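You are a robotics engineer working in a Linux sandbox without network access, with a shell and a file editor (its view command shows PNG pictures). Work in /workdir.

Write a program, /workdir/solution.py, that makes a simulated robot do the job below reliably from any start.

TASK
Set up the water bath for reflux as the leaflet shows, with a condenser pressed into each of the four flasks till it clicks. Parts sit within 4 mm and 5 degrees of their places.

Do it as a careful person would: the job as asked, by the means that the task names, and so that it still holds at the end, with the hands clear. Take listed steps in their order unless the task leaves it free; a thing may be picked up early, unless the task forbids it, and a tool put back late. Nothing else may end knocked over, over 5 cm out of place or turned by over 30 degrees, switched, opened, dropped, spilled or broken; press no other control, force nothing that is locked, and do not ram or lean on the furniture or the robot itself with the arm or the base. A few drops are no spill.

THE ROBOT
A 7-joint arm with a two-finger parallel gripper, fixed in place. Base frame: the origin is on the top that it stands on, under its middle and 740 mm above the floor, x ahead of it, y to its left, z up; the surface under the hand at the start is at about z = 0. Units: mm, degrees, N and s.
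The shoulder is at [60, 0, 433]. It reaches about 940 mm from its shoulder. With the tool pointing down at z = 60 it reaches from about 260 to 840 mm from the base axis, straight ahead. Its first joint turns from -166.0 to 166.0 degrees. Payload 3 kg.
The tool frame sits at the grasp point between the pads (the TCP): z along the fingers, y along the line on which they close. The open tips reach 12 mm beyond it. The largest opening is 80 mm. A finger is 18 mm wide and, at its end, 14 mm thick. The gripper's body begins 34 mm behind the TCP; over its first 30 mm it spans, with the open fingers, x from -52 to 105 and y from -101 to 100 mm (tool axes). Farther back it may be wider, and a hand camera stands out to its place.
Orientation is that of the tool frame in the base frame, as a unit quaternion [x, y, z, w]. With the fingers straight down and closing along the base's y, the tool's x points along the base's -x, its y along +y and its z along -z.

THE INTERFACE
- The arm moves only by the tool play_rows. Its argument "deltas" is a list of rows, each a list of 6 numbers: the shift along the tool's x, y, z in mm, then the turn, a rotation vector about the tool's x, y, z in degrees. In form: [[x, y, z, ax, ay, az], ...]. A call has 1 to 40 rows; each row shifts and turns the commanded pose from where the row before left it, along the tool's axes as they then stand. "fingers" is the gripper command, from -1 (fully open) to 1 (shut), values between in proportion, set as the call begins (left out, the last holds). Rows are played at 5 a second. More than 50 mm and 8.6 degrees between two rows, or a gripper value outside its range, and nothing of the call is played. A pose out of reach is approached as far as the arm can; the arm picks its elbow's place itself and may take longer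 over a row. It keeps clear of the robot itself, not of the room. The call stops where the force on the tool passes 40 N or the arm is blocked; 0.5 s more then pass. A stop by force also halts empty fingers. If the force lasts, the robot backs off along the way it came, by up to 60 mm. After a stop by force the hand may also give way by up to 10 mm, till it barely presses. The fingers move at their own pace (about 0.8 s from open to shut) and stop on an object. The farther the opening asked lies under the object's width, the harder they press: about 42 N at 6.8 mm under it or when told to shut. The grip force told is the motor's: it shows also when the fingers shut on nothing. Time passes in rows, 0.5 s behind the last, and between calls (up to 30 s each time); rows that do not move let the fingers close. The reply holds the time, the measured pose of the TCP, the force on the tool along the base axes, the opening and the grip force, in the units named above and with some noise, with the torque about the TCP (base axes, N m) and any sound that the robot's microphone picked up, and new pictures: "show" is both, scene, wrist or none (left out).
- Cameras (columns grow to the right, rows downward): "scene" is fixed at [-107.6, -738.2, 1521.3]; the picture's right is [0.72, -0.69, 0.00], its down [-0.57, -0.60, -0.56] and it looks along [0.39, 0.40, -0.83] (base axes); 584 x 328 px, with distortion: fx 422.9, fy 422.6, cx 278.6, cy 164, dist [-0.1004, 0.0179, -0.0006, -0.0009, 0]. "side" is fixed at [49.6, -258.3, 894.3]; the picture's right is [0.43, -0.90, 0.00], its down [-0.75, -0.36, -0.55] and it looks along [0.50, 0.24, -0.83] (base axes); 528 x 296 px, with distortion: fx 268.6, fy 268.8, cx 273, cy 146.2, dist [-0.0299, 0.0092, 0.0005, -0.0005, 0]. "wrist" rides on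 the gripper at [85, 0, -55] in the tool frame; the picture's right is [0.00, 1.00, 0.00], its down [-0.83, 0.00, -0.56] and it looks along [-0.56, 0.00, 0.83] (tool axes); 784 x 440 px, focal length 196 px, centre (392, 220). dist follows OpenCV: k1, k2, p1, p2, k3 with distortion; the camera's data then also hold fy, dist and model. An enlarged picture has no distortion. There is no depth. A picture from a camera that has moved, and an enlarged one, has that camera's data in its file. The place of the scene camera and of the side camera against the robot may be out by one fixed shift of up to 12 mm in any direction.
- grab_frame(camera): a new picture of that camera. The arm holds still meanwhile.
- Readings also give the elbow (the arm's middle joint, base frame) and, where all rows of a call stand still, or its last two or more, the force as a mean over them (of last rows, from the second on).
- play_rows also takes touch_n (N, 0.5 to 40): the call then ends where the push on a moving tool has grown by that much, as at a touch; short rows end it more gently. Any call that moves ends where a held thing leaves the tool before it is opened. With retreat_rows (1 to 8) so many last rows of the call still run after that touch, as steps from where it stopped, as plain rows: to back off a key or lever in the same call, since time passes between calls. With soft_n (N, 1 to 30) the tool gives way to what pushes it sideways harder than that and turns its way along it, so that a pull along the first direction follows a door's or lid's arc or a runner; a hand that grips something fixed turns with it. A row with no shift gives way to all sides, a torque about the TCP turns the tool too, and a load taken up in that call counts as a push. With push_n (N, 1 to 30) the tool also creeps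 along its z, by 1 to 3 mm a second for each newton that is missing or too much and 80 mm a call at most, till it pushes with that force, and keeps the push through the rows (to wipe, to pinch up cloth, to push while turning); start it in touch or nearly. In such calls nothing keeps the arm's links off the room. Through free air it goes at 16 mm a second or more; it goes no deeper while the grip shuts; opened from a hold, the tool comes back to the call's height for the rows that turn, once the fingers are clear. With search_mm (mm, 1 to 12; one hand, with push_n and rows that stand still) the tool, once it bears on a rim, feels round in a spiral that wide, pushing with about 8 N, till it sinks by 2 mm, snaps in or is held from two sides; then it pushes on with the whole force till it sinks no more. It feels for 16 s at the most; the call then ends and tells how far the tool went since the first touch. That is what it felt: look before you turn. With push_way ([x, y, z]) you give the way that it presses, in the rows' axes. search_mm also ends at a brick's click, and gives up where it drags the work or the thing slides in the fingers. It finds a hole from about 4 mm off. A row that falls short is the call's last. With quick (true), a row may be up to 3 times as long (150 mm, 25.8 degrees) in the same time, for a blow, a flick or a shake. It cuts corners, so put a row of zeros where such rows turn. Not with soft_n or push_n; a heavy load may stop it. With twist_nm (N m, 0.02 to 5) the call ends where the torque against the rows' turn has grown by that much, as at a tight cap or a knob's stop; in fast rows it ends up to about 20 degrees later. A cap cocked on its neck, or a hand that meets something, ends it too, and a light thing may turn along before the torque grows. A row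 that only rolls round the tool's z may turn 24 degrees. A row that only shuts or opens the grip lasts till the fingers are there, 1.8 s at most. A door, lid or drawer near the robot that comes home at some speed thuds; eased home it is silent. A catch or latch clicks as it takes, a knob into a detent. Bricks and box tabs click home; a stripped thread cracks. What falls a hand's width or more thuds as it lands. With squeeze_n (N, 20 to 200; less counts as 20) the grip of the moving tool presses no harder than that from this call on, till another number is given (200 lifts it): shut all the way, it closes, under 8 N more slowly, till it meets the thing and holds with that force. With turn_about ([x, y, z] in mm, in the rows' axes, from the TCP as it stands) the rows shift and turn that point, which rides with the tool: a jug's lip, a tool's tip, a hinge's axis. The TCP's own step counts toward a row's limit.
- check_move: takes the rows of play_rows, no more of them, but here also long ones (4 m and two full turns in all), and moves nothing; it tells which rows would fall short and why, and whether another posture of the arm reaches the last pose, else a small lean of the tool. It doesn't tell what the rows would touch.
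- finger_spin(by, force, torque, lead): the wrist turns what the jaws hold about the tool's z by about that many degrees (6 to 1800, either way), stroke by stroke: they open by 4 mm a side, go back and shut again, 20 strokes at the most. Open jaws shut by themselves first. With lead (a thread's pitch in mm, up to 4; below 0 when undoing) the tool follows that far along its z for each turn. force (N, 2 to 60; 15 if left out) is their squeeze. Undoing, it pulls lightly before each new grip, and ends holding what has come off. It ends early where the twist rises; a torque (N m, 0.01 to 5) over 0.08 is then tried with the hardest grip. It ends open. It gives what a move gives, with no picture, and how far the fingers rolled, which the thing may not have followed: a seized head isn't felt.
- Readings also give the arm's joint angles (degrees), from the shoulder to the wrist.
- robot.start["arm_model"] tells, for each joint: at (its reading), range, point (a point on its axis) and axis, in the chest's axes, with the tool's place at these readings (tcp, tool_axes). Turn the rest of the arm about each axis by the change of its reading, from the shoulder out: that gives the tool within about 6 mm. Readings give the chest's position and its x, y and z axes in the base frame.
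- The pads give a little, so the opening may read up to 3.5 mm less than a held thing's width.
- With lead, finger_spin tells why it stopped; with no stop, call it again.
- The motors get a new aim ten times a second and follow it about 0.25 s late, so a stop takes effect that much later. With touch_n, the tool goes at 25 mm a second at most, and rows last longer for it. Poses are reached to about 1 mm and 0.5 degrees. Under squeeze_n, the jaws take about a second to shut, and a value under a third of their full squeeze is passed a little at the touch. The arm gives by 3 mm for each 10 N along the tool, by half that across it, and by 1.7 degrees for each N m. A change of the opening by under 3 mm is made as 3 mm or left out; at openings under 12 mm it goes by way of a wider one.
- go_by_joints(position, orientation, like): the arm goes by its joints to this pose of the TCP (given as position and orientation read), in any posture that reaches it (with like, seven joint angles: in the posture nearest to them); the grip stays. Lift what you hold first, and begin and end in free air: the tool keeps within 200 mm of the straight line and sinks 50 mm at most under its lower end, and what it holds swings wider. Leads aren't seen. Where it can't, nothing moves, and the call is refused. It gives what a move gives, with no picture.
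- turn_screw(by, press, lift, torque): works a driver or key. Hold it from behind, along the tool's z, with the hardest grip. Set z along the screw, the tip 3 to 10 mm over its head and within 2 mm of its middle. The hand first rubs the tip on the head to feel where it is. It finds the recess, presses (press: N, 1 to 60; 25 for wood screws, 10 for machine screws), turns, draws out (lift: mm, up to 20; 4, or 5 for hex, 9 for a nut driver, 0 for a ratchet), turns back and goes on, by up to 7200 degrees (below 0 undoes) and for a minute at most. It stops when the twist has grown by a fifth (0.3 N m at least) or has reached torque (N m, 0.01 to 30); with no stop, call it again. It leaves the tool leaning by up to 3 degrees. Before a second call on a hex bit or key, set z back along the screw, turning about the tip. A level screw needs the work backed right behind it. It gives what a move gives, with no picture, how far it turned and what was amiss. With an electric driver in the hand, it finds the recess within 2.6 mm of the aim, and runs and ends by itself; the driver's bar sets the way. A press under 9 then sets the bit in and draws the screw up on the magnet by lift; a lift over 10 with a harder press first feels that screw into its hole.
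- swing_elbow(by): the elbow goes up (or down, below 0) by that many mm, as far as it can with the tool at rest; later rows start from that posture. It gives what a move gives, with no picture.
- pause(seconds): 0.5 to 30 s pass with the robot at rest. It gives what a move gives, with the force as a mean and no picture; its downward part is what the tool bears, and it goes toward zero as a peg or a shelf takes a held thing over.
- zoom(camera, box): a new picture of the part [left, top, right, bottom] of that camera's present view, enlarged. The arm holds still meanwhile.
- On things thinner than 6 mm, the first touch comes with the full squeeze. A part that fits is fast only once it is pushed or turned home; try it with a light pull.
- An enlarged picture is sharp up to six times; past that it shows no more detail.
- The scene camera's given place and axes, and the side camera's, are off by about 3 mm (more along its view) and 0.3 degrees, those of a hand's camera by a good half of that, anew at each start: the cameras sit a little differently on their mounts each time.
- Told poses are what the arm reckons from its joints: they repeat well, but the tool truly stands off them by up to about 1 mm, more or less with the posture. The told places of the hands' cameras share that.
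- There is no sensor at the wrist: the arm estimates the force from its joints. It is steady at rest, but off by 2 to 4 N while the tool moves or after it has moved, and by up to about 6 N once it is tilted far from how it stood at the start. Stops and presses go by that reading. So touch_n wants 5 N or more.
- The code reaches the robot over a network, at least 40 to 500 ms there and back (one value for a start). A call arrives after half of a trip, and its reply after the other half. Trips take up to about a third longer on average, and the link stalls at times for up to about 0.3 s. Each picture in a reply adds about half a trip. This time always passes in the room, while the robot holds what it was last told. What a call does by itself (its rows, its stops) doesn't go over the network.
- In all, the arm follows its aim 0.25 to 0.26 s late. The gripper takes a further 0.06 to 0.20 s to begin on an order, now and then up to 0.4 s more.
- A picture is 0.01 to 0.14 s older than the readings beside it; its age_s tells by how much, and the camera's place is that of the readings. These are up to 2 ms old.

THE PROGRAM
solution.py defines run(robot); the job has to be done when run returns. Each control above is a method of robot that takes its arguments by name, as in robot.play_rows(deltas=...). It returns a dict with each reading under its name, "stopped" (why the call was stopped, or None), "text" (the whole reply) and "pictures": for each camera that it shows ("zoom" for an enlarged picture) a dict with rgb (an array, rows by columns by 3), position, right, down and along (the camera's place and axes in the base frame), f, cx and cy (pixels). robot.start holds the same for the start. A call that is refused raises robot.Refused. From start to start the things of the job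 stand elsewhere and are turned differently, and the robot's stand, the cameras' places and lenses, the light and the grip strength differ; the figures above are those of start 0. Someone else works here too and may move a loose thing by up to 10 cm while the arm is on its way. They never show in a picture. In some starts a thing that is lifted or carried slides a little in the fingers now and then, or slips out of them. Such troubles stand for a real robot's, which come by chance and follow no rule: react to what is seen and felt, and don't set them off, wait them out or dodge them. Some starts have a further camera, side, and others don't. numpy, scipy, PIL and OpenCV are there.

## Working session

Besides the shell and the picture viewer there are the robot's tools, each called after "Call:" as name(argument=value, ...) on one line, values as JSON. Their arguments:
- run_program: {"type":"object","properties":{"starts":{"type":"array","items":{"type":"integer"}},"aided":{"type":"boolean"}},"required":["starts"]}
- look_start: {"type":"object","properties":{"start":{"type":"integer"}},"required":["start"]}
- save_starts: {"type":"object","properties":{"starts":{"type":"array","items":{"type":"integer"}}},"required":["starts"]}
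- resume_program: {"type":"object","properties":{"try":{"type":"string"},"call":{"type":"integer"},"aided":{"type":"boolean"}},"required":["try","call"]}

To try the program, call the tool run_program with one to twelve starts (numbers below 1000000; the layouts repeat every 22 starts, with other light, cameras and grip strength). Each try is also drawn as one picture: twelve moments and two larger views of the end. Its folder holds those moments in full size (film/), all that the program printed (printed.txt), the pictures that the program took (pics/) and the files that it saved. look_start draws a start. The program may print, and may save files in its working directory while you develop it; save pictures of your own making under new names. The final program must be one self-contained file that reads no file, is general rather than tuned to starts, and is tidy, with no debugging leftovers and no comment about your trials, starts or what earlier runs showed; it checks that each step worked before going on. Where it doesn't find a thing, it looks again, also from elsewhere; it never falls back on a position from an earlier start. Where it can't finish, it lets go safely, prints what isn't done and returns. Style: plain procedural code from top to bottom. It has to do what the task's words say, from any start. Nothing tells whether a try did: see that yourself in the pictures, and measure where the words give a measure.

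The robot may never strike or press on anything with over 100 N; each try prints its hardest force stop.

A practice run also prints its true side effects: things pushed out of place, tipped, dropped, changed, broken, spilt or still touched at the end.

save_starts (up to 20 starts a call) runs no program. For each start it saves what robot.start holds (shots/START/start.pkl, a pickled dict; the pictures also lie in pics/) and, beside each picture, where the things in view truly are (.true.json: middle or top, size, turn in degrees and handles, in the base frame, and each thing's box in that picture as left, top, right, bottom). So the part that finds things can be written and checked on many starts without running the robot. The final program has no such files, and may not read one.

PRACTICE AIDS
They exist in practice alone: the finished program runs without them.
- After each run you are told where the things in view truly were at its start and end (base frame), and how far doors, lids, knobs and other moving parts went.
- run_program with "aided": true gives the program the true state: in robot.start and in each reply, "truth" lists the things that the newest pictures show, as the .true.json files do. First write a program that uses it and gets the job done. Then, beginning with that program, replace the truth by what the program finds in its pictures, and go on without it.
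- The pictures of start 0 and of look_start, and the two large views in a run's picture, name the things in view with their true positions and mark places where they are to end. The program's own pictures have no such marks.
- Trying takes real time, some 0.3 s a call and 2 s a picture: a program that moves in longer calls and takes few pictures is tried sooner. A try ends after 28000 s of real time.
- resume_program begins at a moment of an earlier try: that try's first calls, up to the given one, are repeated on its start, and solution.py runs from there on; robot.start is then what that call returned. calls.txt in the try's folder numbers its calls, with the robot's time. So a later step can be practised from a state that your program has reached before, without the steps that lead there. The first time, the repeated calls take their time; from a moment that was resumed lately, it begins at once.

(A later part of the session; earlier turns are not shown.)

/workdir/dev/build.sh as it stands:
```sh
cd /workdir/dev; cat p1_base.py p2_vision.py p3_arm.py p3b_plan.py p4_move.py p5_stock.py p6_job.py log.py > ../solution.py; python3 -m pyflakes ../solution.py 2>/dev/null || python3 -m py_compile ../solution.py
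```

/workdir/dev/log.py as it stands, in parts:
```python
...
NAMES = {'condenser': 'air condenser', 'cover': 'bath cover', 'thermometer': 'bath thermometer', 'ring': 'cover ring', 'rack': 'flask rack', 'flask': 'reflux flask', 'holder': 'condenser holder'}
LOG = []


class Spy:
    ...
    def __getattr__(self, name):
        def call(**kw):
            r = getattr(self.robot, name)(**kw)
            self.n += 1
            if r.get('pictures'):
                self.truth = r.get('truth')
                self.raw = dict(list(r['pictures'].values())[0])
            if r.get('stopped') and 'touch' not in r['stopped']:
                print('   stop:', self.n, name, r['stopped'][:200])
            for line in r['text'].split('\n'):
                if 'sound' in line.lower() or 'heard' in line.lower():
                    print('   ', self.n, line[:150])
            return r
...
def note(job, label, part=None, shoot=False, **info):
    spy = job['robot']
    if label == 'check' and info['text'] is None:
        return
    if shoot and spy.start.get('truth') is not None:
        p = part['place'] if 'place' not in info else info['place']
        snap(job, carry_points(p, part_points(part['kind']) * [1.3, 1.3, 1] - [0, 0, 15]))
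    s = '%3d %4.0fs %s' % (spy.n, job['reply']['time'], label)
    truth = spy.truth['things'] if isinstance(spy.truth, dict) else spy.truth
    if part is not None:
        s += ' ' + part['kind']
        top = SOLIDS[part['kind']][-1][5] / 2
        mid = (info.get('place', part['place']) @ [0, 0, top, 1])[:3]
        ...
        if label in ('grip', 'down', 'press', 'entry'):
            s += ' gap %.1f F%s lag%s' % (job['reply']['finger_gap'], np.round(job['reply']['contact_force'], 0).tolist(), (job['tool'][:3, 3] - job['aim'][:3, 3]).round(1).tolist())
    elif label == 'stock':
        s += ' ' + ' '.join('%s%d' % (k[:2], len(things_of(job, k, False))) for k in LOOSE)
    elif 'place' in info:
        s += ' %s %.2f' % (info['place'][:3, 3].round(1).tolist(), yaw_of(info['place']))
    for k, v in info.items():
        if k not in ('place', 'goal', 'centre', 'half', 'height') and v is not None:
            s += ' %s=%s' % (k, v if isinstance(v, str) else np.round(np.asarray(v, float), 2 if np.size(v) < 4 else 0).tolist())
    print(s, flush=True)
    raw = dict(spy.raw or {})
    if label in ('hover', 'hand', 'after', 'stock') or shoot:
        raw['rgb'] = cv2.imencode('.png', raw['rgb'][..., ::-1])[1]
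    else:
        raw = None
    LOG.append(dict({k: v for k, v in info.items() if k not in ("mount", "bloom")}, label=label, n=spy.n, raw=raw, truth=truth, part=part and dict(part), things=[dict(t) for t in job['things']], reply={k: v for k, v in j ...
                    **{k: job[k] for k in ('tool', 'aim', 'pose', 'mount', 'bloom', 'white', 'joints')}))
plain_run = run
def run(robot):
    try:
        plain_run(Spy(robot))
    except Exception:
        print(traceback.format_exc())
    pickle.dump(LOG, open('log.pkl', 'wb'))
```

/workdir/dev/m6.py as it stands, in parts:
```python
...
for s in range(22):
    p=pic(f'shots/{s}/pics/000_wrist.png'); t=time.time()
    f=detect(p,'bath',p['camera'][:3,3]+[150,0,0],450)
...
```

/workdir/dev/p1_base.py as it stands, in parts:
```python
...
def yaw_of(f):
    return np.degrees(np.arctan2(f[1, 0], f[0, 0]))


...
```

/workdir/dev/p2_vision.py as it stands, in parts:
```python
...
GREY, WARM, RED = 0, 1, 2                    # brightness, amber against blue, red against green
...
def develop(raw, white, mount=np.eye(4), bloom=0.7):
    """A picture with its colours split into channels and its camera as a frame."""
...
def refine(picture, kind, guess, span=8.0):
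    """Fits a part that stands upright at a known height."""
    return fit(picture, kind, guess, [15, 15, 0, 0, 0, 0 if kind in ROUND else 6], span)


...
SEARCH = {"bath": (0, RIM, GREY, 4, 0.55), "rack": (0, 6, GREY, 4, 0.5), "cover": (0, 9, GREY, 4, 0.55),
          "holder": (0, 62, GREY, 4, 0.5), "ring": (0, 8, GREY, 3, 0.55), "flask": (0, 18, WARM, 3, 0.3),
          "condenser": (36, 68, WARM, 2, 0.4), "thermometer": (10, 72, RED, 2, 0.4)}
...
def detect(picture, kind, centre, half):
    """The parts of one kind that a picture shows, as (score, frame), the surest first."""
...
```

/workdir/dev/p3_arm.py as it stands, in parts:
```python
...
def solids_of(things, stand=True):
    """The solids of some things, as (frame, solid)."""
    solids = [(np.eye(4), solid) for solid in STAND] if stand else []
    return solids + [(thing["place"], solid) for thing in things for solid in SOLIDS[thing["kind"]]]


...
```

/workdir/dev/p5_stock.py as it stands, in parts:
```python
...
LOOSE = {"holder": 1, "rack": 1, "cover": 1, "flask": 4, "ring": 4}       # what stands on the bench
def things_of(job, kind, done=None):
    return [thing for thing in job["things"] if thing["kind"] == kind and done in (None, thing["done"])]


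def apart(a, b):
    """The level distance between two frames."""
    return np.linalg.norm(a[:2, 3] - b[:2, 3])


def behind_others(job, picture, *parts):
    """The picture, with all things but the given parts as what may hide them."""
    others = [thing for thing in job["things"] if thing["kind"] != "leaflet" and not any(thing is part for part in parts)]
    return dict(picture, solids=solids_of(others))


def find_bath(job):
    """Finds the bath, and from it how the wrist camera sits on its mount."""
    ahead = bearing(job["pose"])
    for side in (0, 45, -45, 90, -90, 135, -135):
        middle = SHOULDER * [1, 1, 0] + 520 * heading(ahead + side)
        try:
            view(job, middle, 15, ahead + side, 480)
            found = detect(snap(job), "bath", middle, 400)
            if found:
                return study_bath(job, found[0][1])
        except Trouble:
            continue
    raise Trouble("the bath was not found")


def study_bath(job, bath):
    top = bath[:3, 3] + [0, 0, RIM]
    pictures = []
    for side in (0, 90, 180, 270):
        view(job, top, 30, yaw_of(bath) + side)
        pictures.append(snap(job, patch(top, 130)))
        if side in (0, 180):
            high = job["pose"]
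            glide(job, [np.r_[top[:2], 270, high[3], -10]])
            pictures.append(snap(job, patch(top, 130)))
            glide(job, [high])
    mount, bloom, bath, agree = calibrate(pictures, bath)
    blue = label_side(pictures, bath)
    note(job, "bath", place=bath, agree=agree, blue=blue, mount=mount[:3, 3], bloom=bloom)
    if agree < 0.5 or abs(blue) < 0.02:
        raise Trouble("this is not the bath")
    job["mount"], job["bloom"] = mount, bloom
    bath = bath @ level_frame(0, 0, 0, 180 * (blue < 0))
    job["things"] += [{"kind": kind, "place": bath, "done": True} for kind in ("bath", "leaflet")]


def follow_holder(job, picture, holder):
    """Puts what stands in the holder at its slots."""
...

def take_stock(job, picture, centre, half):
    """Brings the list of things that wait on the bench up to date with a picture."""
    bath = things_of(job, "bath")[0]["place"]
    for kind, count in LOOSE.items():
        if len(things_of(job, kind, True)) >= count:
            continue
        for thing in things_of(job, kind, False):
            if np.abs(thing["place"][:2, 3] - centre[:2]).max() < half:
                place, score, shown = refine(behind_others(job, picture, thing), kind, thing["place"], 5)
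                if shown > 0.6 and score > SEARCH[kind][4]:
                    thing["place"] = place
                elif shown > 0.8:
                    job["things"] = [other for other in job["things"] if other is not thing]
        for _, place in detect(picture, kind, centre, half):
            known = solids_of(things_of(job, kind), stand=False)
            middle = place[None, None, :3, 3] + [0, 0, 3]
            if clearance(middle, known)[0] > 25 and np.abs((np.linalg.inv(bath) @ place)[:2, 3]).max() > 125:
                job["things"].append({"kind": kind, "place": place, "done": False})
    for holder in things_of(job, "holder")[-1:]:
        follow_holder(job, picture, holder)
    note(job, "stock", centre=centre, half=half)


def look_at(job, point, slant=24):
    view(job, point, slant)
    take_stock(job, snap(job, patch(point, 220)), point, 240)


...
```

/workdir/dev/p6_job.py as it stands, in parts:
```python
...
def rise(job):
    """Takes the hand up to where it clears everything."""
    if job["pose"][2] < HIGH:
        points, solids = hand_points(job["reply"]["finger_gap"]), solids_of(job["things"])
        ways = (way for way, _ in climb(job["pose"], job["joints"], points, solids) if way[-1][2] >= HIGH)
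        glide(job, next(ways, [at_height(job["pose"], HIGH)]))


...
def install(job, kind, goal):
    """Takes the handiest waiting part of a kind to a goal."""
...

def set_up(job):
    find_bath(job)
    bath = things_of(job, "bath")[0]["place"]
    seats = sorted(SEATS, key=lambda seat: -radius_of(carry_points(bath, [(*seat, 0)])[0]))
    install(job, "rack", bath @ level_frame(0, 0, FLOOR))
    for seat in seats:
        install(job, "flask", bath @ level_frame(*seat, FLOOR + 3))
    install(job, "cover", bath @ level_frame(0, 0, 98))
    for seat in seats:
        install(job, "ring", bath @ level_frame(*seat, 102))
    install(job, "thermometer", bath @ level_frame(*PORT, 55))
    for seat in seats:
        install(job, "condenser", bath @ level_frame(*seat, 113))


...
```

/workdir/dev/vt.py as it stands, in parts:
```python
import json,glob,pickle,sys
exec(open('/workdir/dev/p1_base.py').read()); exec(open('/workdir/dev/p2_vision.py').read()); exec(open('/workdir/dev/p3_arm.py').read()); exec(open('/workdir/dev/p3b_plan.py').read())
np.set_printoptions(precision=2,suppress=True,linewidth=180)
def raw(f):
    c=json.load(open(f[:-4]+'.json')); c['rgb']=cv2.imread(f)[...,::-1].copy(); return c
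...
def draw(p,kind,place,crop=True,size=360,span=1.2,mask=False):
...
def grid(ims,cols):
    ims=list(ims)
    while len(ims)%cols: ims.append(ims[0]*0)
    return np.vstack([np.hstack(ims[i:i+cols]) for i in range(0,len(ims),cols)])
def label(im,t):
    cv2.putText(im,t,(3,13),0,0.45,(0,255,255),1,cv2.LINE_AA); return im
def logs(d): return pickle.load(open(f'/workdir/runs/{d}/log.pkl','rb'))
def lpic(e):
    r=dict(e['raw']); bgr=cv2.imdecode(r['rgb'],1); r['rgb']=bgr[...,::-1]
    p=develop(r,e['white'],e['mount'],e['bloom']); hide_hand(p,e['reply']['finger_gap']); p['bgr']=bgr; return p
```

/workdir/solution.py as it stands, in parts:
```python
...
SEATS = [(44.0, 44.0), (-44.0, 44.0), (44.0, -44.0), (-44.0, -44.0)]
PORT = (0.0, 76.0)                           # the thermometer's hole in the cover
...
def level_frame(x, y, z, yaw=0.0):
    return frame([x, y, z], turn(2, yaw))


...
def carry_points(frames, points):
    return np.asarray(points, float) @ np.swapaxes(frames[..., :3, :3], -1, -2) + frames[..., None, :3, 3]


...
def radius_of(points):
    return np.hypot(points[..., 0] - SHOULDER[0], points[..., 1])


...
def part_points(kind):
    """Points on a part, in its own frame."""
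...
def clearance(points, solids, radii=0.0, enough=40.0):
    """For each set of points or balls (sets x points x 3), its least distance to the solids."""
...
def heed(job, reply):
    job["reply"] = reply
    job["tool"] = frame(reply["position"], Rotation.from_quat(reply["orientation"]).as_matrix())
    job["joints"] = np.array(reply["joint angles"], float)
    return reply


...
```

```bash
cd /workdir; sed -e 's/text=stopped.*/STOP/' runs/011_start5/printed.txt | grep -v "stop:" | head -84 | cut -c1-190
```

```text
 22   30s bath [508.9, 78.5, 0.0] -0.21 agree=0.99 blue=0.09 mount=[1.16, -1.47, 3.88] bloom=0.63
 25   38s stock ho0 ra1 co1 fl0 ri1
 28   44s stock ho1 ra1 co1 fl4 ri3
 31   48s stock ho1 ra1 co1 fl4 ri4
 34   53s stock ho1 ra1 co1 fl4 ri4
 34   53s plan grip=[194.0, 7.0, 62.0, 0.0] cost=23.11 want=[1.0, -43.0, 38.0, 152.0, 28.0, 73.0, -176.0]
 38   60s hover rack true[255, 190, 36] tilt0 err[-1.8, 0.2, 0.0] yawerr -0.1 lean 0.0 moved[-0.6, 0.7, 0.0] score=0.42 shown=0.99
 41   65s grip rack true[255, 190, 36] tilt0 err[-1.7, 0.3, -0.0] yawerr -0.1 lean 0.1 gap 15.4 F[-1.0, -0.0, 2.0] lag[0.5, -0.4, -0.1]
 44   70s hand rack true[511, 79, 162] tilt1 err[-2.1, -1.6, -0.4] yawerr 0.2 lean 0.2 moved[-0.0, -0.7, -0.4] score=0.55 shown=0.85
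 46   71s entry rack true[511, 80, 152] tilt1 err[-1.9, -1.2, -0.1] yawerr -0.2 lean 0.1 togoal[0.1, 0.3, 89.9] gap 15.4 F[-0.0, -3.0, -0.0] lag[0.4, -0.1, 0.2]
 49   78s down rack true[511, 79, 62] tilt0 err[-1.6, -0.3, -0.1] yawerr 0.8 lean 0.1 togoal[0.4, 0.2, -0.1] gap 15.4 F[0.0, 0.0, -0.0] lag[0.0, 0.0, 0.0] STOP
 52   81s after rack true[511, 79, 62] tilt0 err[-0.7, -1.7, 0.0] yawerr 0.5 lean 0.0 moved[0.9, -1.4, 0.0] togoal[1.3, -1.2, 0.0] score=0.48 shown=0.99
 56   87s stock ho1 ra0 co1 fl4 ri4
 56   87s plan grip=[0.0, 0.0, 93.0, 0.0] cost=13.43 want=[0.0, 12.0, 0.0, 108.0, 0.0, 60.0, 0.0]
 60   94s hover flask true[668, 5, 55] tilt0 err[-2.6, -1.8, 0.0] lean 0.0 moved[-3.7, 1.6, 0.0] score=0.69 shown=0.74
 63   99s grip flask true[668, 5, 55] tilt0 err[-2.9, -1.8, -0.2] lean 0.1 gap 28.8 F[0.0, 1.0, 2.0] lag[-0.4, 0.4, -0.5]
 66  104s hand flask true[554, 125, 179] tilt1 err[-1.3, -1.8, -1.7] lean 0.9 moved[0.2, 0.7, -1.5] score=0.86 shown=0.62
 68  106s entry flask true[555, 124, 106] tilt1 err[-1.5, -2.3, -0.3] lean 0.5 togoal[0.0, -0.5, 21.7] gap 28.8 F[0.0, 0.0, -2.0] lag[-0.2, -0.2, -0.6]
 71  109s down flask true[555, 125, 85] tilt0 err[-0.8, -3.0, -0.2] lean 0.3 togoal[0.9, -0.1, 0.8] gap 28.8 F[0.0, -3.0, 2.0] lag[0.0, 0.0, 0.0] STOP
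 74  112s after flask true[555, 125, 85] tilt0 err[-0.8, -1.9, -1.0] lean 0.0 moved[0.1, 0.9, 0.0] togoal[1.1, 0.7, 0.0] score=0.64 shown=1.0
 78  117s stock ho1 ra0 co1 fl3 ri4
 78  117s plan grip=[134.0, 0.0, 93.0, 0.0] cost=12.25 want=[-1.0, 33.0, -0.0, 77.0, 0.0, 70.0, -135.0]
 82  124s hover flask true[779, -7, 55] tilt0 err[0.5, -2.8, 0.0] lean 0.0 moved[2.7, -1.1, 0.0] score=0.86 shown=1.0
 85  129s grip flask true[779, -7, 55] tilt0 err[0.6, -2.9, 0.1] lean 0.0 gap 28.8 F[-1.0, 0.0, 2.0] lag[0.1, -0.2, -0.1]
 88  133s hand flask true[552, 37, 179] tilt0 err[-0.2, -2.2, -1.4] lean 1.4 moved[-1.2, 0.5, -1.4] score=0.75 shown=0.66
 90  135s entry flask true[551, 37, 106] tilt0 err[1.4, -2.6, 0.0] lean 0.6 togoal[0.3, -0.0, 22.0] gap 28.8 F[1.0, 1.0, 1.0] lag[-0.3, 0.1, 0.0]
 93  139s down flask true[552, 36, 85] tilt0 err[1.2, -2.1, 0.1] lean 0.3 togoal[0.7, -0.2, 1.1] gap 28.8 F[-1.0, -1.0, 3.0] lag[0.0, 0.0, 0.0] STOP
 96  142s after flask true[552, 36, 85] tilt0 err[-0.6, -2.0, -1.0] lean 0.0 moved[-2.1, -0.1, 0.0] togoal[-1.4, -0.3, 0.0] score=0.56 shown=1.0
100  148s stock ho1 ra0 co1 fl2 ri4
100  148s plan grip=[9.0, 14.0, 93.0, 0.0] cost=26.77 want=[-8.0, 55.0, 3.0, 44.0, 2.0, 68.0, -16.0]
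104  153s hover flask true[889, -89, 55] tilt0 err[-1.9, -1.8, 0.0] lean 0.0 moved[0.5, 1.2, 0.0] score=0.76 shown=1.0
107  158s grip flask true[889, -89, 55] tilt0 err[-2.0, -1.8, -0.1] lean 0.1 gap 28.3 F[-1.0, -0.0, 0.0] lag[-0.6, -0.2, -0.2]
110  165s hand flask true[466, 125, 179] tilt1 err[-1.6, -2.5, -1.8] lean 0.2 moved[-0.1, -0.1, -1.5] score=0.82 shown=0.65
112  167s entry flask true[467, 125, 106] tilt0 err[-1.7, -2.1, 0.0] lean 0.3 togoal[0.4, 0.3, 22.0] gap 28.3 F[0.0, 0.0, 0.0] lag[-0.6, 0.3, -0.2]
115  170s down flask true[467, 125, 85] tilt0 err[-1.4, -2.3, 0.1] lean 0.3 togoal[0.7, 0.1, 1.1] gap 28.3 F[-2.0, -2.0, 2.0] lag[0.0, 0.0, 0.0] STOP
118  173s after flask true[467, 125, 85] tilt0 err[-4.5, -5.4, -1.0] lean 0.0 moved[-3.3, -3.1, 0.0] togoal[-2.5, -3.0, 0.0] score=0.34 shown=1.0
122  180s stock ho1 ra0 co1 fl1 ri4
122  180s plan grip=[9.0, 23.0, 93.0, 0.0] cost=34.89 want=[-2.0, 52.0, 3.0, 52.0, 2.0, 53.0, -11.0]
126  186s hover flask true[916, 6, 55] tilt0 err[-1.8, -1.4, 0.0] lean 0.0 moved[0.5, 0.1, 0.0] score=0.59 shown=1.0
129  191s grip flask true[916, 6, 55] tilt0 err[-1.9, -1.4, -0.1] lean 0.0 gap 28.1 F[-1.0, -1.0, 1.0] lag[0.2, -0.3, -0.6]
132  197s hand flask true[466, 37, 178] tilt0 err[-1.4, -2.9, -1.4] lean 0.1 moved[-0.1, -0.2, -1.5] score=0.6 shown=0.68
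134  199s entry flask true[467, 37, 106] tilt0 err[-1.8, -2.3, -0.1] lean 0.0 togoal[0.4, 0.0, 21.9] gap 28.1 F[1.0, -0.0, -0.0] lag[0.5, -0.2, -1.2]
137  203s down flask true[467, 36, 85] tilt0 err[-1.9, -1.7, 0.3] lean 0.0 togoal[0.3, -0.4, 1.3] gap 28.1 F[-0.0, -0.0, 1.0] lag[0.0, 0.0, 0.0] STOP
140  206s after flask true[467, 36, 85] tilt0 err[-1.9, -1.3, -1.0] lean 0.0 moved[0.0, 0.4, 0.0] togoal[0.3, 0.1, 0.0] score=0.74 shown=0.84
144  211s stock ho3 ra0 co1 fl0 ri4
144  211s plan grip=[-1.0, -19.0, 26.0, 0.0] cost=43.25 want=[40.0, -45.0, -45.0, 152.0, -26.0, 85.0, 19.0]
146  220s check text=would fall short: row 5, 6, 7 (row 5: the arm would meet the robot's body; short by 60.0 mm and 0.0 degrees; another posture of the arm reaches the last pose)
146  220s plan grip=[179.0, 23.0, 26.0, 0.0] cost=40.53 want=[-38.0, -40.0, 29.0, 155.0, 11.0, 83.0, -202.0]
150  232s hover cover true[236, -30, 18] tilt0 err[-1.3, -1.1, -0.0] yawerr -0.2 lean 0.0 moved[-1.1, -0.3, -0.0] score=0.92 shown=0.92
153  236s grip cover true[236, -30, 18] tilt0 err[-1.3, -1.2, -0.0] yawerr -0.2 lean 0.0 gap 19.8 F[1.0, -1.0, 0.0] lag[-0.7, -0.0, -0.1]
156  243s hand cover true[510, 80, 177] tilt0 err[-2.4, -1.1, -1.1] yawerr -0.3 lean 0.3 moved[-0.9, -0.6, -0.4] score=0.91 shown=0.73
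158  244s entry cover true[510, 79, 135] tilt0 err[-0.8, -0.7, -0.0] yawerr -0.2 lean 0.2 togoal[0.3, -0.3, 19.0] gap 19.8 F[0.0, -1.0, -2.0] lag[-0.3, 0.7, 0.3]
161  248s down cover true[510, 79, 117] tilt0 err[-1.2, -0.8, -0.1] yawerr -0.3 lean 0.5 togoal[-0.3, -0.3, 0.9] gap 19.8 F[-0.0, -1.0, -3.0] lag[0.0, 0.0, 0.0] STOP
164  250s after cover true[510, 79, 117] tilt0 err[-2.0, -1.7, -1.0] yawerr -0.3 lean 0.0 moved[-0.6, -0.9, 0.0] togoal[-0.9, -1.2, 0.0] score=0.92 shown=0.73
168  256s stock ho3 ra0 co0 fl0 ri4
168  256s plan grip=[95.0, 7.0, 20.0, 0.0] cost=40.07 want=[-20.0, -8.0, 8.0, 131.0, 9.0, 59.0, -112.0]
172  262s hover ring true[540, -79, 12] tilt0 err[-1.4, -2.4, -0.5] lean 0.0 moved[-0.1, -0.5, 0.0] score=0.8 shown=1.0
175  267s grip ring true[540, -79, 12] tilt0 err[-1.4, -2.4, -0.5] lean 0.0 gap 43.5 F[-1.0, -2.0, 2.0] lag[-0.1, 0.3, -0.5]
178  272s hand ring true[552, 124, 169] tilt0 err[0.2, -1.7, -0.8] lean 0.9 moved[-0.6, -0.5, -1.0] score=0.74 shown=0.8
180  273s entry ring true[553, 124, 164] tilt0 err[0.8, -1.8, -0.4] lean 0.3 togoal[0.8, -0.1, 50.1] gap 43.5 F[1.0, -2.0, -1.0] lag[0.3, 0.5, -0.6]
183  278s down ring true[552, 124, 115] tilt0 err[0.7, -1.8, -0.2] lean 0.1 togoal[-0.4, -0.2, 1.3] gap 43.5 F[-1.0, -2.0, 3.0] lag[0.0, 0.0, 0.0] STOP
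186  281s after ring true[552, 124, 115] tilt0 err[-0.8, -1.3, -1.5] lean 0.0 moved[-1.4, 0.5, 0.0] togoal[-1.8, 0.3, 0.0] score=0.64 shown=0.69
190  287s stock ho3 ra0 co0 fl0 ri3
190  287s plan grip=[124.0, 0.0, 23.0, 0.0] cost=28.75 want=[-11.0, 14.0, 0.0, 107.0, 0.0, 59.0, -135.0]
194  292s hover ring true[664, -117, 12] tilt0 err[-0.6, -2.0, -0.5] lean 0.0 moved[0.8, -0.3, 0.0] score=1.0 shown=1.0
197  298s grip ring true[664, -117, 12] tilt0 err[-0.6, -2.2, -0.5] lean 0.0 gap 42.6 F[0.0, -1.0, 2.0] lag[-0.1, 0.0, 0.1]
200  303s hand ring true[553, 35, 169] tilt0 err[-0.1, -1.1, -0.7] lean 0.8 moved[-0.8, -0.0, -1.0] score=0.67 shown=0.79
202  304s entry ring true[552, 36, 163] tilt0 err[1.0, -1.6, 0.4] lean 0.4 togoal[0.3, 0.1, 49.9] gap 42.6 F[-1.0, -2.0, 1.0] lag[0.5, 0.1, -0.5]
205  309s down ring true[552, 36, 115] tilt0 err[0.2, -2.1, -0.6] lean 0.1 togoal[-0.5, -0.4, 0.9] gap 42.6 F[0.0, -0.0, 0.0] lag[0.0, 0.0, 0.0] STOP
208  312s after ring true[552, 36, 115] tilt0 err[-1.3, -2.1, -1.5] lean 0.0 moved[-1.6, -0.1, 0.0] togoal[-2.1, -0.4, 0.0] score=0.57 shown=0.75
212  317s stock ho3 ra0 co0 fl0 ri2
212  317s plan grip=[117.0, 0.0, 23.0, 0.0] cost=28.75 want=[-18.0, -28.0, 0.0, 154.0, 0.0, 54.0, -135.0]
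216  323s hover ring true[415, -112, 12] tilt0 err[-0.8, -1.5, -0.5] lean 0.0 moved[0.1, -0.6, 0.0] score=0.72 shown=1.0
219  328s grip ring true[415, -112, 12] tilt0 err[-0.9, -1.4, -0.7] lean 0.0 gap 43.2 F[2.0, -0.0, 1.0] lag[0.6, -0.6, -0.1]
222  333s hand ring true[465, 123, 170] tilt0 err[0.2, -0.9, -1.3] lean 1.0 moved[-0.3, -0.6, -0.7] score=0.73 shown=0.78
224  334s entry ring true[465, 123, 164] tilt0 err[-0.4, -0.3, -0.5] lean 0.2 togoal[-0.4, 0.0, 50.0] gap 43.2 F[0.0, -1.0, 0.0] lag[-0.0, -0.0, -0.1]
227  339s down ring true[465, 123, 115] tilt0 err[0.5, -0.5, -0.7] lean 0.2 togoal[0.5, -0.2, 0.8] gap 43.2 F[-0.0, -3.0, 3.0] lag[0.0, 0.0, 0.0] STOP
230  343s after ring true[465, 123, 115] tilt0 err[-0.8, -1.2, -1.5] lean 0.0 moved[-1.4, -0.7, 0.0] togoal[-0.9, -0.8, 0.0] score=0.56 shown=0.78
234  349s stock ho3 ra0 co0 fl0 ri1
234  349s plan grip=[37.0, 0.0, 23.0, 0.0] cost=28.75 want=[-8.0, 32.0, 0.0, 80.0, 0.0, 68.0, -45.0]
238  354s hover ring true[767, -98, 12] tilt0 err[-2.1, -1.8, -0.5] lean 0.0 moved[-0.7, -0.3, 0.0] score=1.0 shown=1.0
241  360s grip ring true[767, -98, 12] tilt0 err[-2.3, -1.7, -0.2] lean 0.1 gap 43.2 F[2.0, 0.0, 2.0] lag[0.9, -0.4, -0.6]
244  365s hand ring true[468, 36, 169] tilt0 err[-2.0, -2.0, -1.5] lean 0.8 moved[0.2, 0.3, -1.7] score=0.71 shown=0.8
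246  366s entry ring true[467, 37, 163] tilt0 err[-2.4, -2.0, 0.7] lean 0.3 togoal[-0.1, 0.3, 50.2] gap 43.2 F[2.0, 1.0, 1.0] lag[1.1, -0.4, -0.7]
```

View /workdir/runs/011_start5/film.png

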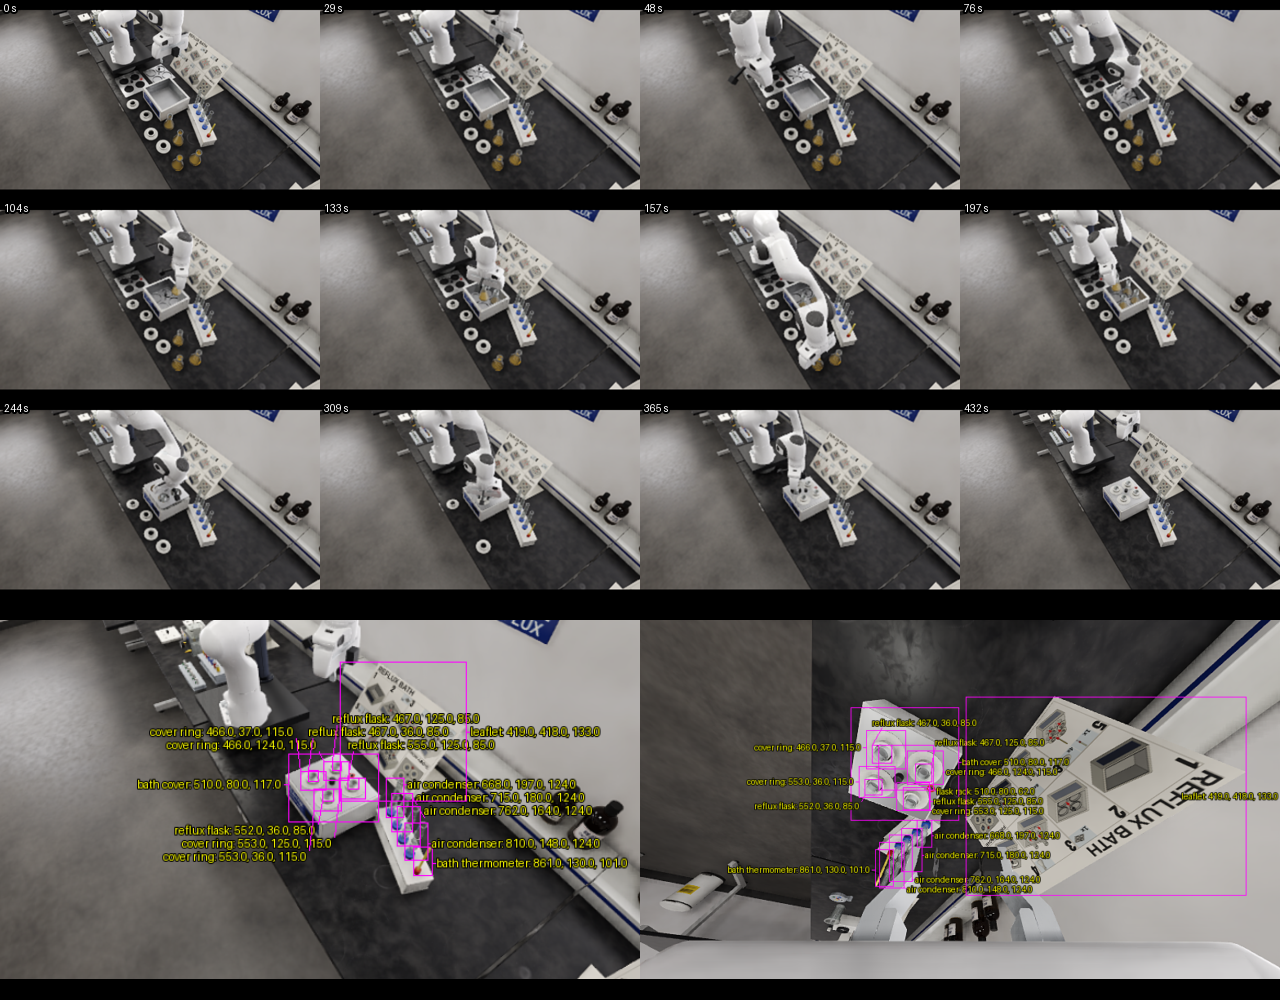

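```bash
cd /workdir; cat > dev/show.py <<'EOF'
exec(open('/workdir/dev/vt.py').read())
# show.py run size cols n n n ...   (log entries by call number)
L={e['n']:e for e in logs(sys.argv[1]) if e['raw']}
ims=[]
for n in sys.argv[4:]:
    full=n.endswith('f'); e=L[int(n.rstrip('f'))]; p=lpic(e)
    p['solids']=solids_of([t for t in e['things'] if t['kind']!='leaflet' and not (t['kind']==e['part']['kind'] and np.allclose(t['place'],e['part']['place']))])
    ims.append(label(draw(p,e['part']['kind'],e.get('place',e['part']['place']),size=int(sys.argv[2])),f"{n} {e['label']} {e.get('score',0):.2f}"))
cv2.imwrite('/workdir/v/z.png',grid(ims,int(sys.argv[3])))
EOF
rm -f v/z.png; python3 dev/show.py 011_start5 380 4 38 44 52 156 60 66 74 118 104 110 132 140 172 178 186 230
```

```text
(no output)
```

View /workdir/v/z.png

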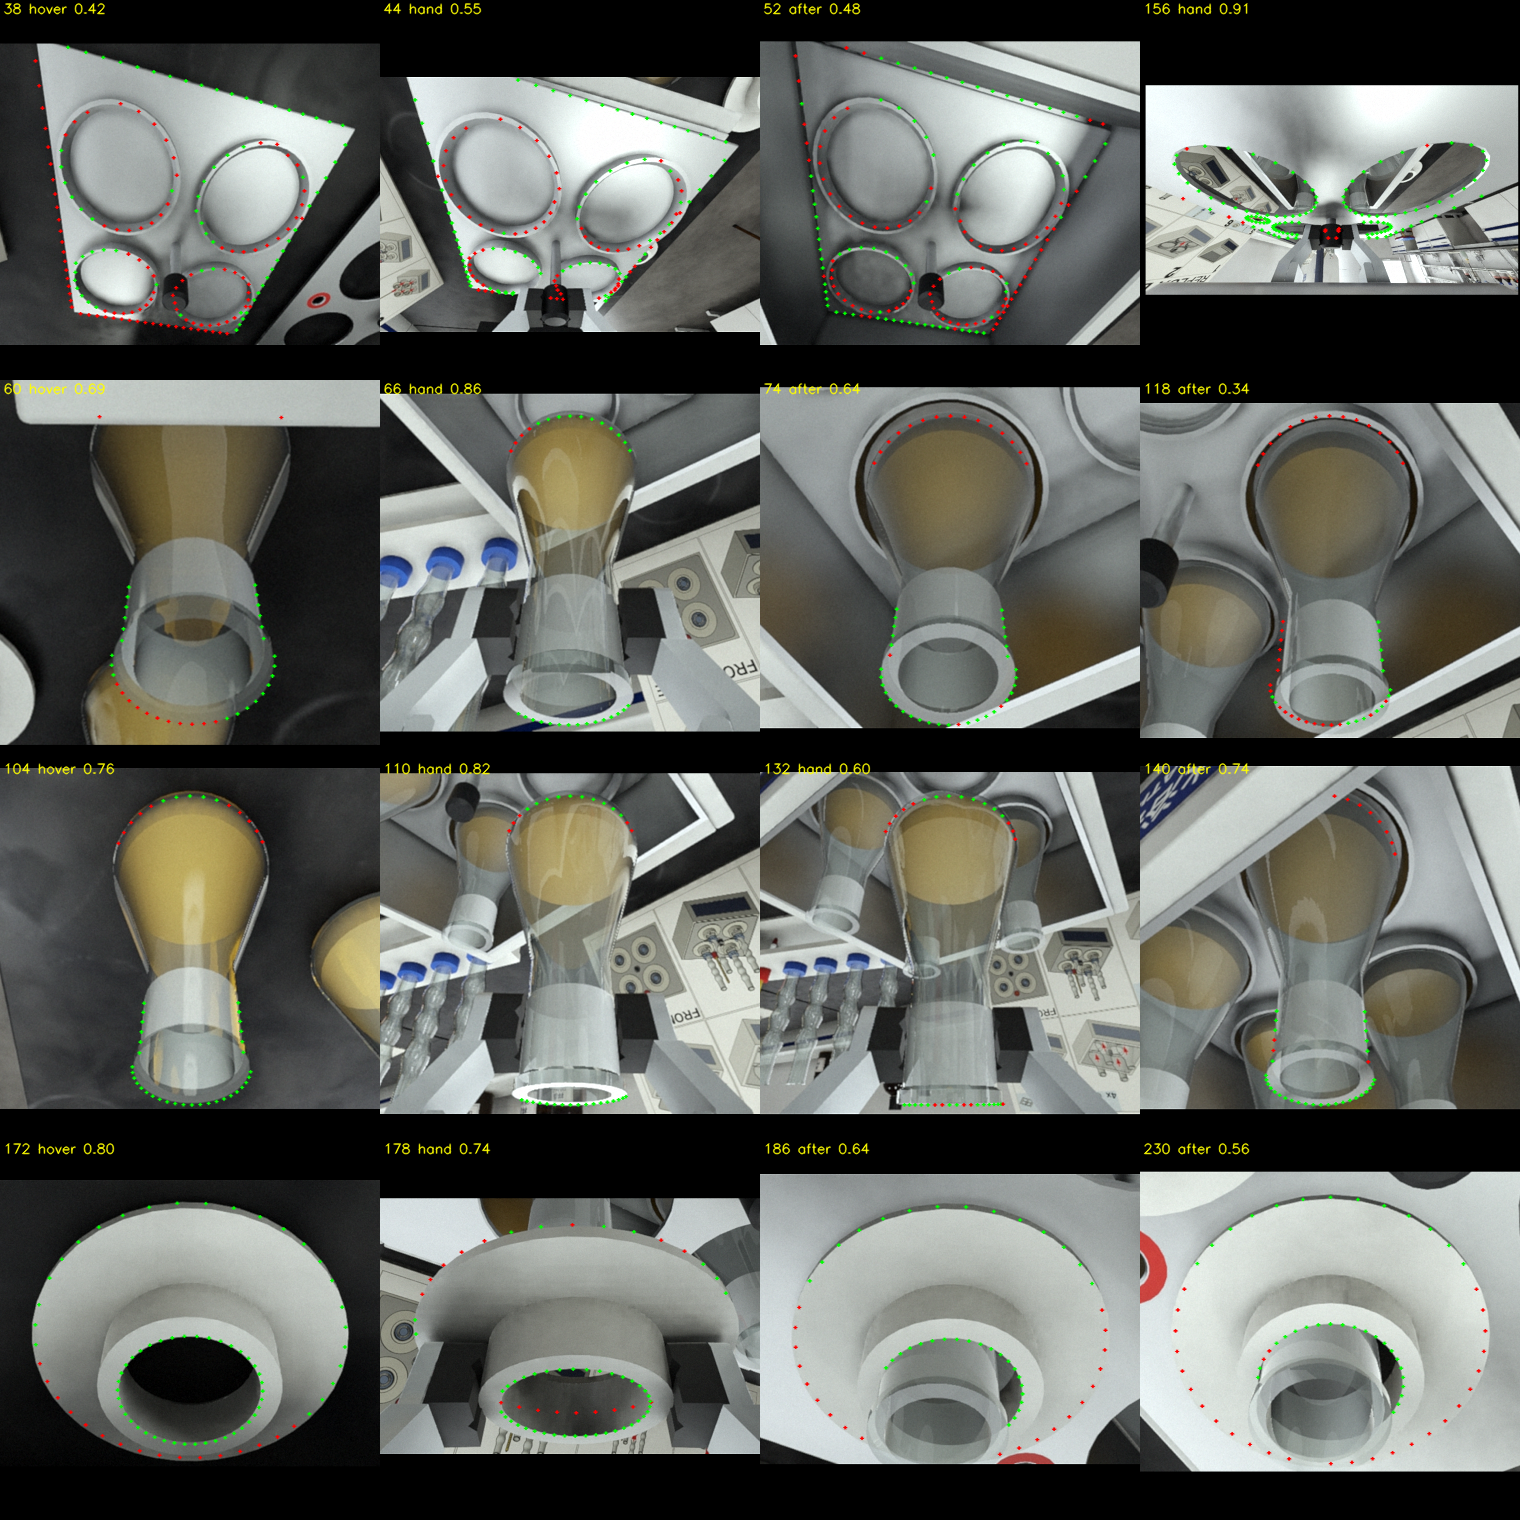

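```bash
cd /workdir; sed -n '250,256p' runs/011_start5/calls.txt; python3 - <<'EOF'
s=open('dev/p5_stock.py').read()
a=s.index('def take_stock'); b=s.index('def look_at')
s=s[:a]+'''def is_vacant(job, kind, place):
    """Whether a part could stand at a place on the bench."""
    footprint = carry_points(place, part_points(kind) * [0.8, 0.8, 0] + [0, 0, 3])
    solids = solids_of([thing for thing in job["things"] if thing["kind"] != "leaflet"], stand=False)
    return clearance(footprint[None], solids)[0] > 0 and apart(place, job["bath"]) > 125


def take_stock(job, picture, centre, half):
    """Brings the list of things that wait on the bench up to date with a picture."""
    for thing in list(job["things"]):
        if thing["kind"] in LOOSE and not thing["done"] and np.abs(thing["place"][:2, 3] - centre[:2]).max() < half:
            place, score, shown = refine(behind_others(job, picture, thing), thing["kind"], thing["place"], 5)
            if shown > 0.6 and score > SEARCH[thing["kind"]][4]:
                thing["place"] = place
            elif shown > 0.8:
                job["things"] = [other for other in job["things"] if other is not thing]
    for kind, count in LOOSE.items():
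        for score, place in detect(picture, kind, centre, half) if len(things_of(job, kind, True)) < count else ():
            if (len(things_of(job, kind)) < count or score > 0.8) and is_vacant(job, kind, place):
                job["things"].append({"kind": kind, "place": place, "done": False})
    for holder in things_of(job, "holder")[-1:]:
        follow_holder(job, picture, holder)
    note(job, "stock", centre=centre, half=half)


'''+s[b:]
s=s.replace('''    bath = bath @ level_frame(0, 0, 0, 180 * (blue < 0))
    job["things"] += [{"kind": kind, "place": bath, "done": True} for kind in ("bath", "leaflet")]''','''    job["bath"] = bath @ level_frame(0, 0, 0, 180 * (blue < 0))
    job["things"] += [{"kind": kind, "place": job["bath"], "done": True} for kind in ("bath", "leaflet")]''')
s=s.replace('''    bath = things_of(job, "bath")[0]["place"]
    for point in carry_points(bath, [(-260, 0, 0), (290, -40, 0), (0, -190, 0), (260, -200, 0), (260, 120, 0),
                                     (-240''','''    for point in carry_points(job["bath"], [(-260, 0, 0), (290, -40, 0), (0, -190, 0), (260, -200, 0), (260, 120, 0),
                                            (-240''')
open('dev/p5_stock.py','w').write(s)
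s=open('dev/p2_vision.py').read()
s=s.replace('"holder": (0, 62, GREY, 4, 0.5)','"holder": (0, 62, GREY, 4, 0.7)')
open('dev/p2_vision.py','w').write(s)
s=open('dev/p6_job.py').read()
a=s.index('def set_up'); b=s.index('def run')
s=s[:a]+'''def set_up(job):
    seats = sorted(SEATS, key=lambda seat: -radius_of(carry_points(job["bath"], [(*seat, 0)])[0]))
    for kind, spots, foot in (("rack", [(0, 0)], 26), ("flask", seats, 30), ("cover", [(0, 0)], 99),
                              ("ring", seats, 103.5), ("thermometer", [PORT], 56), ("condenser", seats, 114)):
        for spot in spots[len(things_of(job, kind, True)):]:
            install(job, kind, job["bath"] @ level_frame(*spot, foot))


'''+s[b:]
s=s.replace('''        set_up(job)
    except''','''        find_bath(job)
        set_up(job)
    except''')
open('dev/p6_job.py','w').write(s)
s=open('dev/log.py').read()
s=s.replace('''        plain_run(Spy(robot))
''','''        if STATE:
            job = dict(pickle.loads(bytes.fromhex(STATE)), robot=Spy(robot))
            job['robot'].n = job['n']
            job['lens']['hidden'] = np.zeros((440, 784), np.uint8)
            heed(job, robot.start)
            set_up(job)
            rise(job)
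        else:
            plain_run(Spy(robot))
''').replace("LOG = []","LOG = []\nSTATE = None")
s=s.replace("if r.get('stopped') and 'touch' not in r['stopped']:","if r.get('stopped') and 'as much as was asked' not in r['stopped']:")
s=s.replace("s += ' %s=%s' % (k, v if isinstance(v, str)","s += ' %s=%s' % (k, ('TOUCH' if 'as much as was asked' in v else v) if isinstance(v, str)")
s=s.replace("if shoot and spy.start.get('truth') is not None:","if shoot and (spy.truth or spy.start.get('truth')) is not None:")
open('dev/log.py','w').write(s)
EOF
cat > dev/state.py <<'EOF'
exec(open('/workdir/dev/vt.py').read())
# state.py run n : embeds the job's state at log entry n into solution.py
e=[e for e in logs(sys.argv[1]) if e['n']==int(sys.argv[2])][-1]
job={k:e[k] for k in ('tool','aim','pose','mount','bloom','white','things','n')}
job['bath']=job['things'][0]['place']
lens=develop(raw(glob.glob('/workdir/runs/*_start'+sys.argv[1].split('start')[1]+'/pics/000_wrist.png')[0]),job['white']); del lens['layers'],lens['hidden']; job['lens']=lens
if len(sys.argv)>3: exec(sys.argv[3])
s=open('/workdir/solution.py').read().replace('STATE = None','STATE = %r'%pickle.dumps(job).hex()); open('/workdir/solution.py','w').write(s)
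EOF
sh dev/build.sh; python3 dev/state.py 011_start5 252 "job['things']=[t for t in job['things'] if t['kind'] not in ('holder','condenser','thermometer')]"
```

```text
250 372.3 s play_rows
251 373.9 s play_rows
252 373.9 s zoom
253 376.1 s play_rows
254 378.4 s go_by_joints
255 379.4 s pause
256 379.5 s zoom
```

Call:
resume_program(try="011_start5", call=252, aided=true)

```text
start 5: the program ran to its end; ended at 465 s after 43 calls; force stops 0; side effects: none; picture: runs/012_start5/film.png
truly, at the start (base frame, mm): flask rack middle [255.0, 190.0, 36.0], turned 3.0 degrees; bath cover middle [236.0, -30.0, 18.0], turned 0.0 degrees; reflux flask middle [668.0, 5.0, 55.0], turned 162.0 degrees; cover ring middle [415.0, -112.0, 12.0], turned -171.0 degrees; reflux flask middle [779.0, -7.0, 55.0], turned 180.0 degrees; cover ring middle [540.0, -79.0, 12.0], turned 170.0 degrees; reflux flask middle [916.0, 6.0, 55.0], turned -169.0 degrees; cover ring middle [664.0, -117.0, 12.0], turned -171.0 degrees; reflux flask middle [889.0, -89.0, 55.0], turned 165.0 degrees; cover ring middle [767.0, -98.0, 12.0], turned 174.0 degrees; bath thermometer middle [861.0, 130.0, 101.0], turned 161.0 degrees; air condenser middle [668.0, 197.0, 124.0], turned 161.0 degrees; air condenser middle [715.0, 180.0, 124.0], turned 161.0 degrees; air condenser middle [762.0, 164.0, 124.0], turned 161.0 degrees; air condenser middle [810.0, 148.0, 124.0], turned 161.0 degrees; leaflet middle [419.0, 418.0, 133.0], turned -1.0 degrees
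truly, at the end (base frame, mm): flask rack middle [510.0, 80.0, 62.0], turned -1.0 degrees; bath cover middle [510.0, 80.0, 117.0], turned 0.0 degrees; reflux flask middle [555.0, 125.0, 85.0], turned -140.0 degrees; cover ring middle [466.0, 124.0, 115.0], turned -137.0 degrees; reflux flask middle [552.0, 36.0, 85.0], turned 169.0 degrees; cover ring middle [553.0, 125.0, 115.0], turned -167.0 degrees; reflux flask middle [467.0, 36.0, 85.0], turned -122.0 degrees; cover ring middle [553.0, 36.0, 115.0], turned -156.0 degrees; reflux flask middle [467.0, 125.0, 85.0], turned -157.0 degrees; cover ring middle [466.0, 37.0, 115.0], turned -173.0 degrees; bath thermometer middle [861.0, 130.0, 101.0], turned 161.0 degrees; air condenser middle [668.0, 197.0, 124.0], turned 161.0 degrees; air condenser middle [715.0, 180.0, 124.0], turned 161.0 degrees; air condenser middle [762.0, 164.0, 124.0], turned 161.0 degrees; air condenser middle [810.0, 148.0, 124.0], turned 161.0 degrees
256  381s stock ho1 ra0 co0 fl0 ri0
259  385s stock ho1 ra0 co0 fl0 ri0
259  385s plan grip=[66.0, -23.0, 162.0, 0.0] cost=45.89 want=[143.0, -81.0, -53.0, 161.0, -32.0, 104.0, 65.0]
263  397s hover thermometer true[861, 130, 101] tilt0 err[-789.6, 68.6, -0.5] lean 0.0 moved[0.0, 0.0, 0.0] score=0.0 shown=0.29
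263  397s TROUBLE text=it is not where it was
269  408s stock ho1 ra0 co0 fl0 ri0
269  408s plan grip=[66.0, -23.0, 162.0, 0.0] cost=45.89 want=[143.0, -81.0, -53.0, 161.0, -32.0, 104.0, 65.0]
273  419s hover thermometer true[861, 130, 101] tilt0 err[-789.6, 68.6, -0.5] lean 0.0 moved[0.0, 0.0, 0.0] score=0.0 shown=0.29
273  419s TROUBLE text=it is not where it was
279  430s stock ho1 ra0 co0 fl0 ri0
279  430s plan grip=[66.0, -23.0, 162.0, 0.0] cost=45.89 want=[143.0, -81.0, -53.0, 161.0, -32.0, 104.0, 65.0]
283  441s hover thermometer true[861, 130, 101] tilt0 err[-789.6, 68.6, -0.5] lean 0.0 moved[0.0, 0.0, 0.0] score=0.0 shown=0.29
283  441s TROUBLE text=it is not where it was
289  452s stock ho1 ra0 co0 fl0 ri0
289  452s plan grip=[66.0, -23.0, 162.0, 0.0] cost=45.89 want=[143.0, -81.0, -53.0, 161.0, -32.0, 104.0, 65.0]
293  462s hover thermometer true[861, 130, 101] tilt0 err[-789.6, 68.6, -0.5] lean 0.0 moved[0.0, 0.0, 0.0] score=0.0 shown=0.29
293  462s TROUBLE text=it is not where it was
Traceback (most recent call last):
  File "solution.py", line 1252, in run
    set_up(job)
    ~~~~~~^^^^^
  File "solution.py", line 1152, in set_up
    install(job, kind, job["bath"] @ level_frame(*spot, foot))
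    ~~~~~~~^^^^^^^^^^^^^^^^^^^^^^^^^^^^^^^^^^^^^^^^^^^^^^^^^^^
  File "solution.py", line 1144, in install
    raise Trouble(f"a {kind} is not in place")
<run_path>.Trouble: a thermometer is not in place
```

```bash
cd /workdir; cat > /tmp/d.py <<'EOF'
exec(open('/workdir/dev/vt.py').read())
L=logs('012_start5'); e=L[0]; p=lpic(e)
f=detect(p,'holder',e['centre'],240); print([(s,q[:2,3],yaw_of(q)) for s,q in f])
cv2.imwrite('/workdir/v/z.png',draw(p,'holder',f[0][1],size=500))
EOF
rm -f v/z.png; python3 /tmp/d.py
```

```text
[(np.float64(0.7793835875888666), array([71.1 , 98.58]), np.float64(89.8342236418095))]
```

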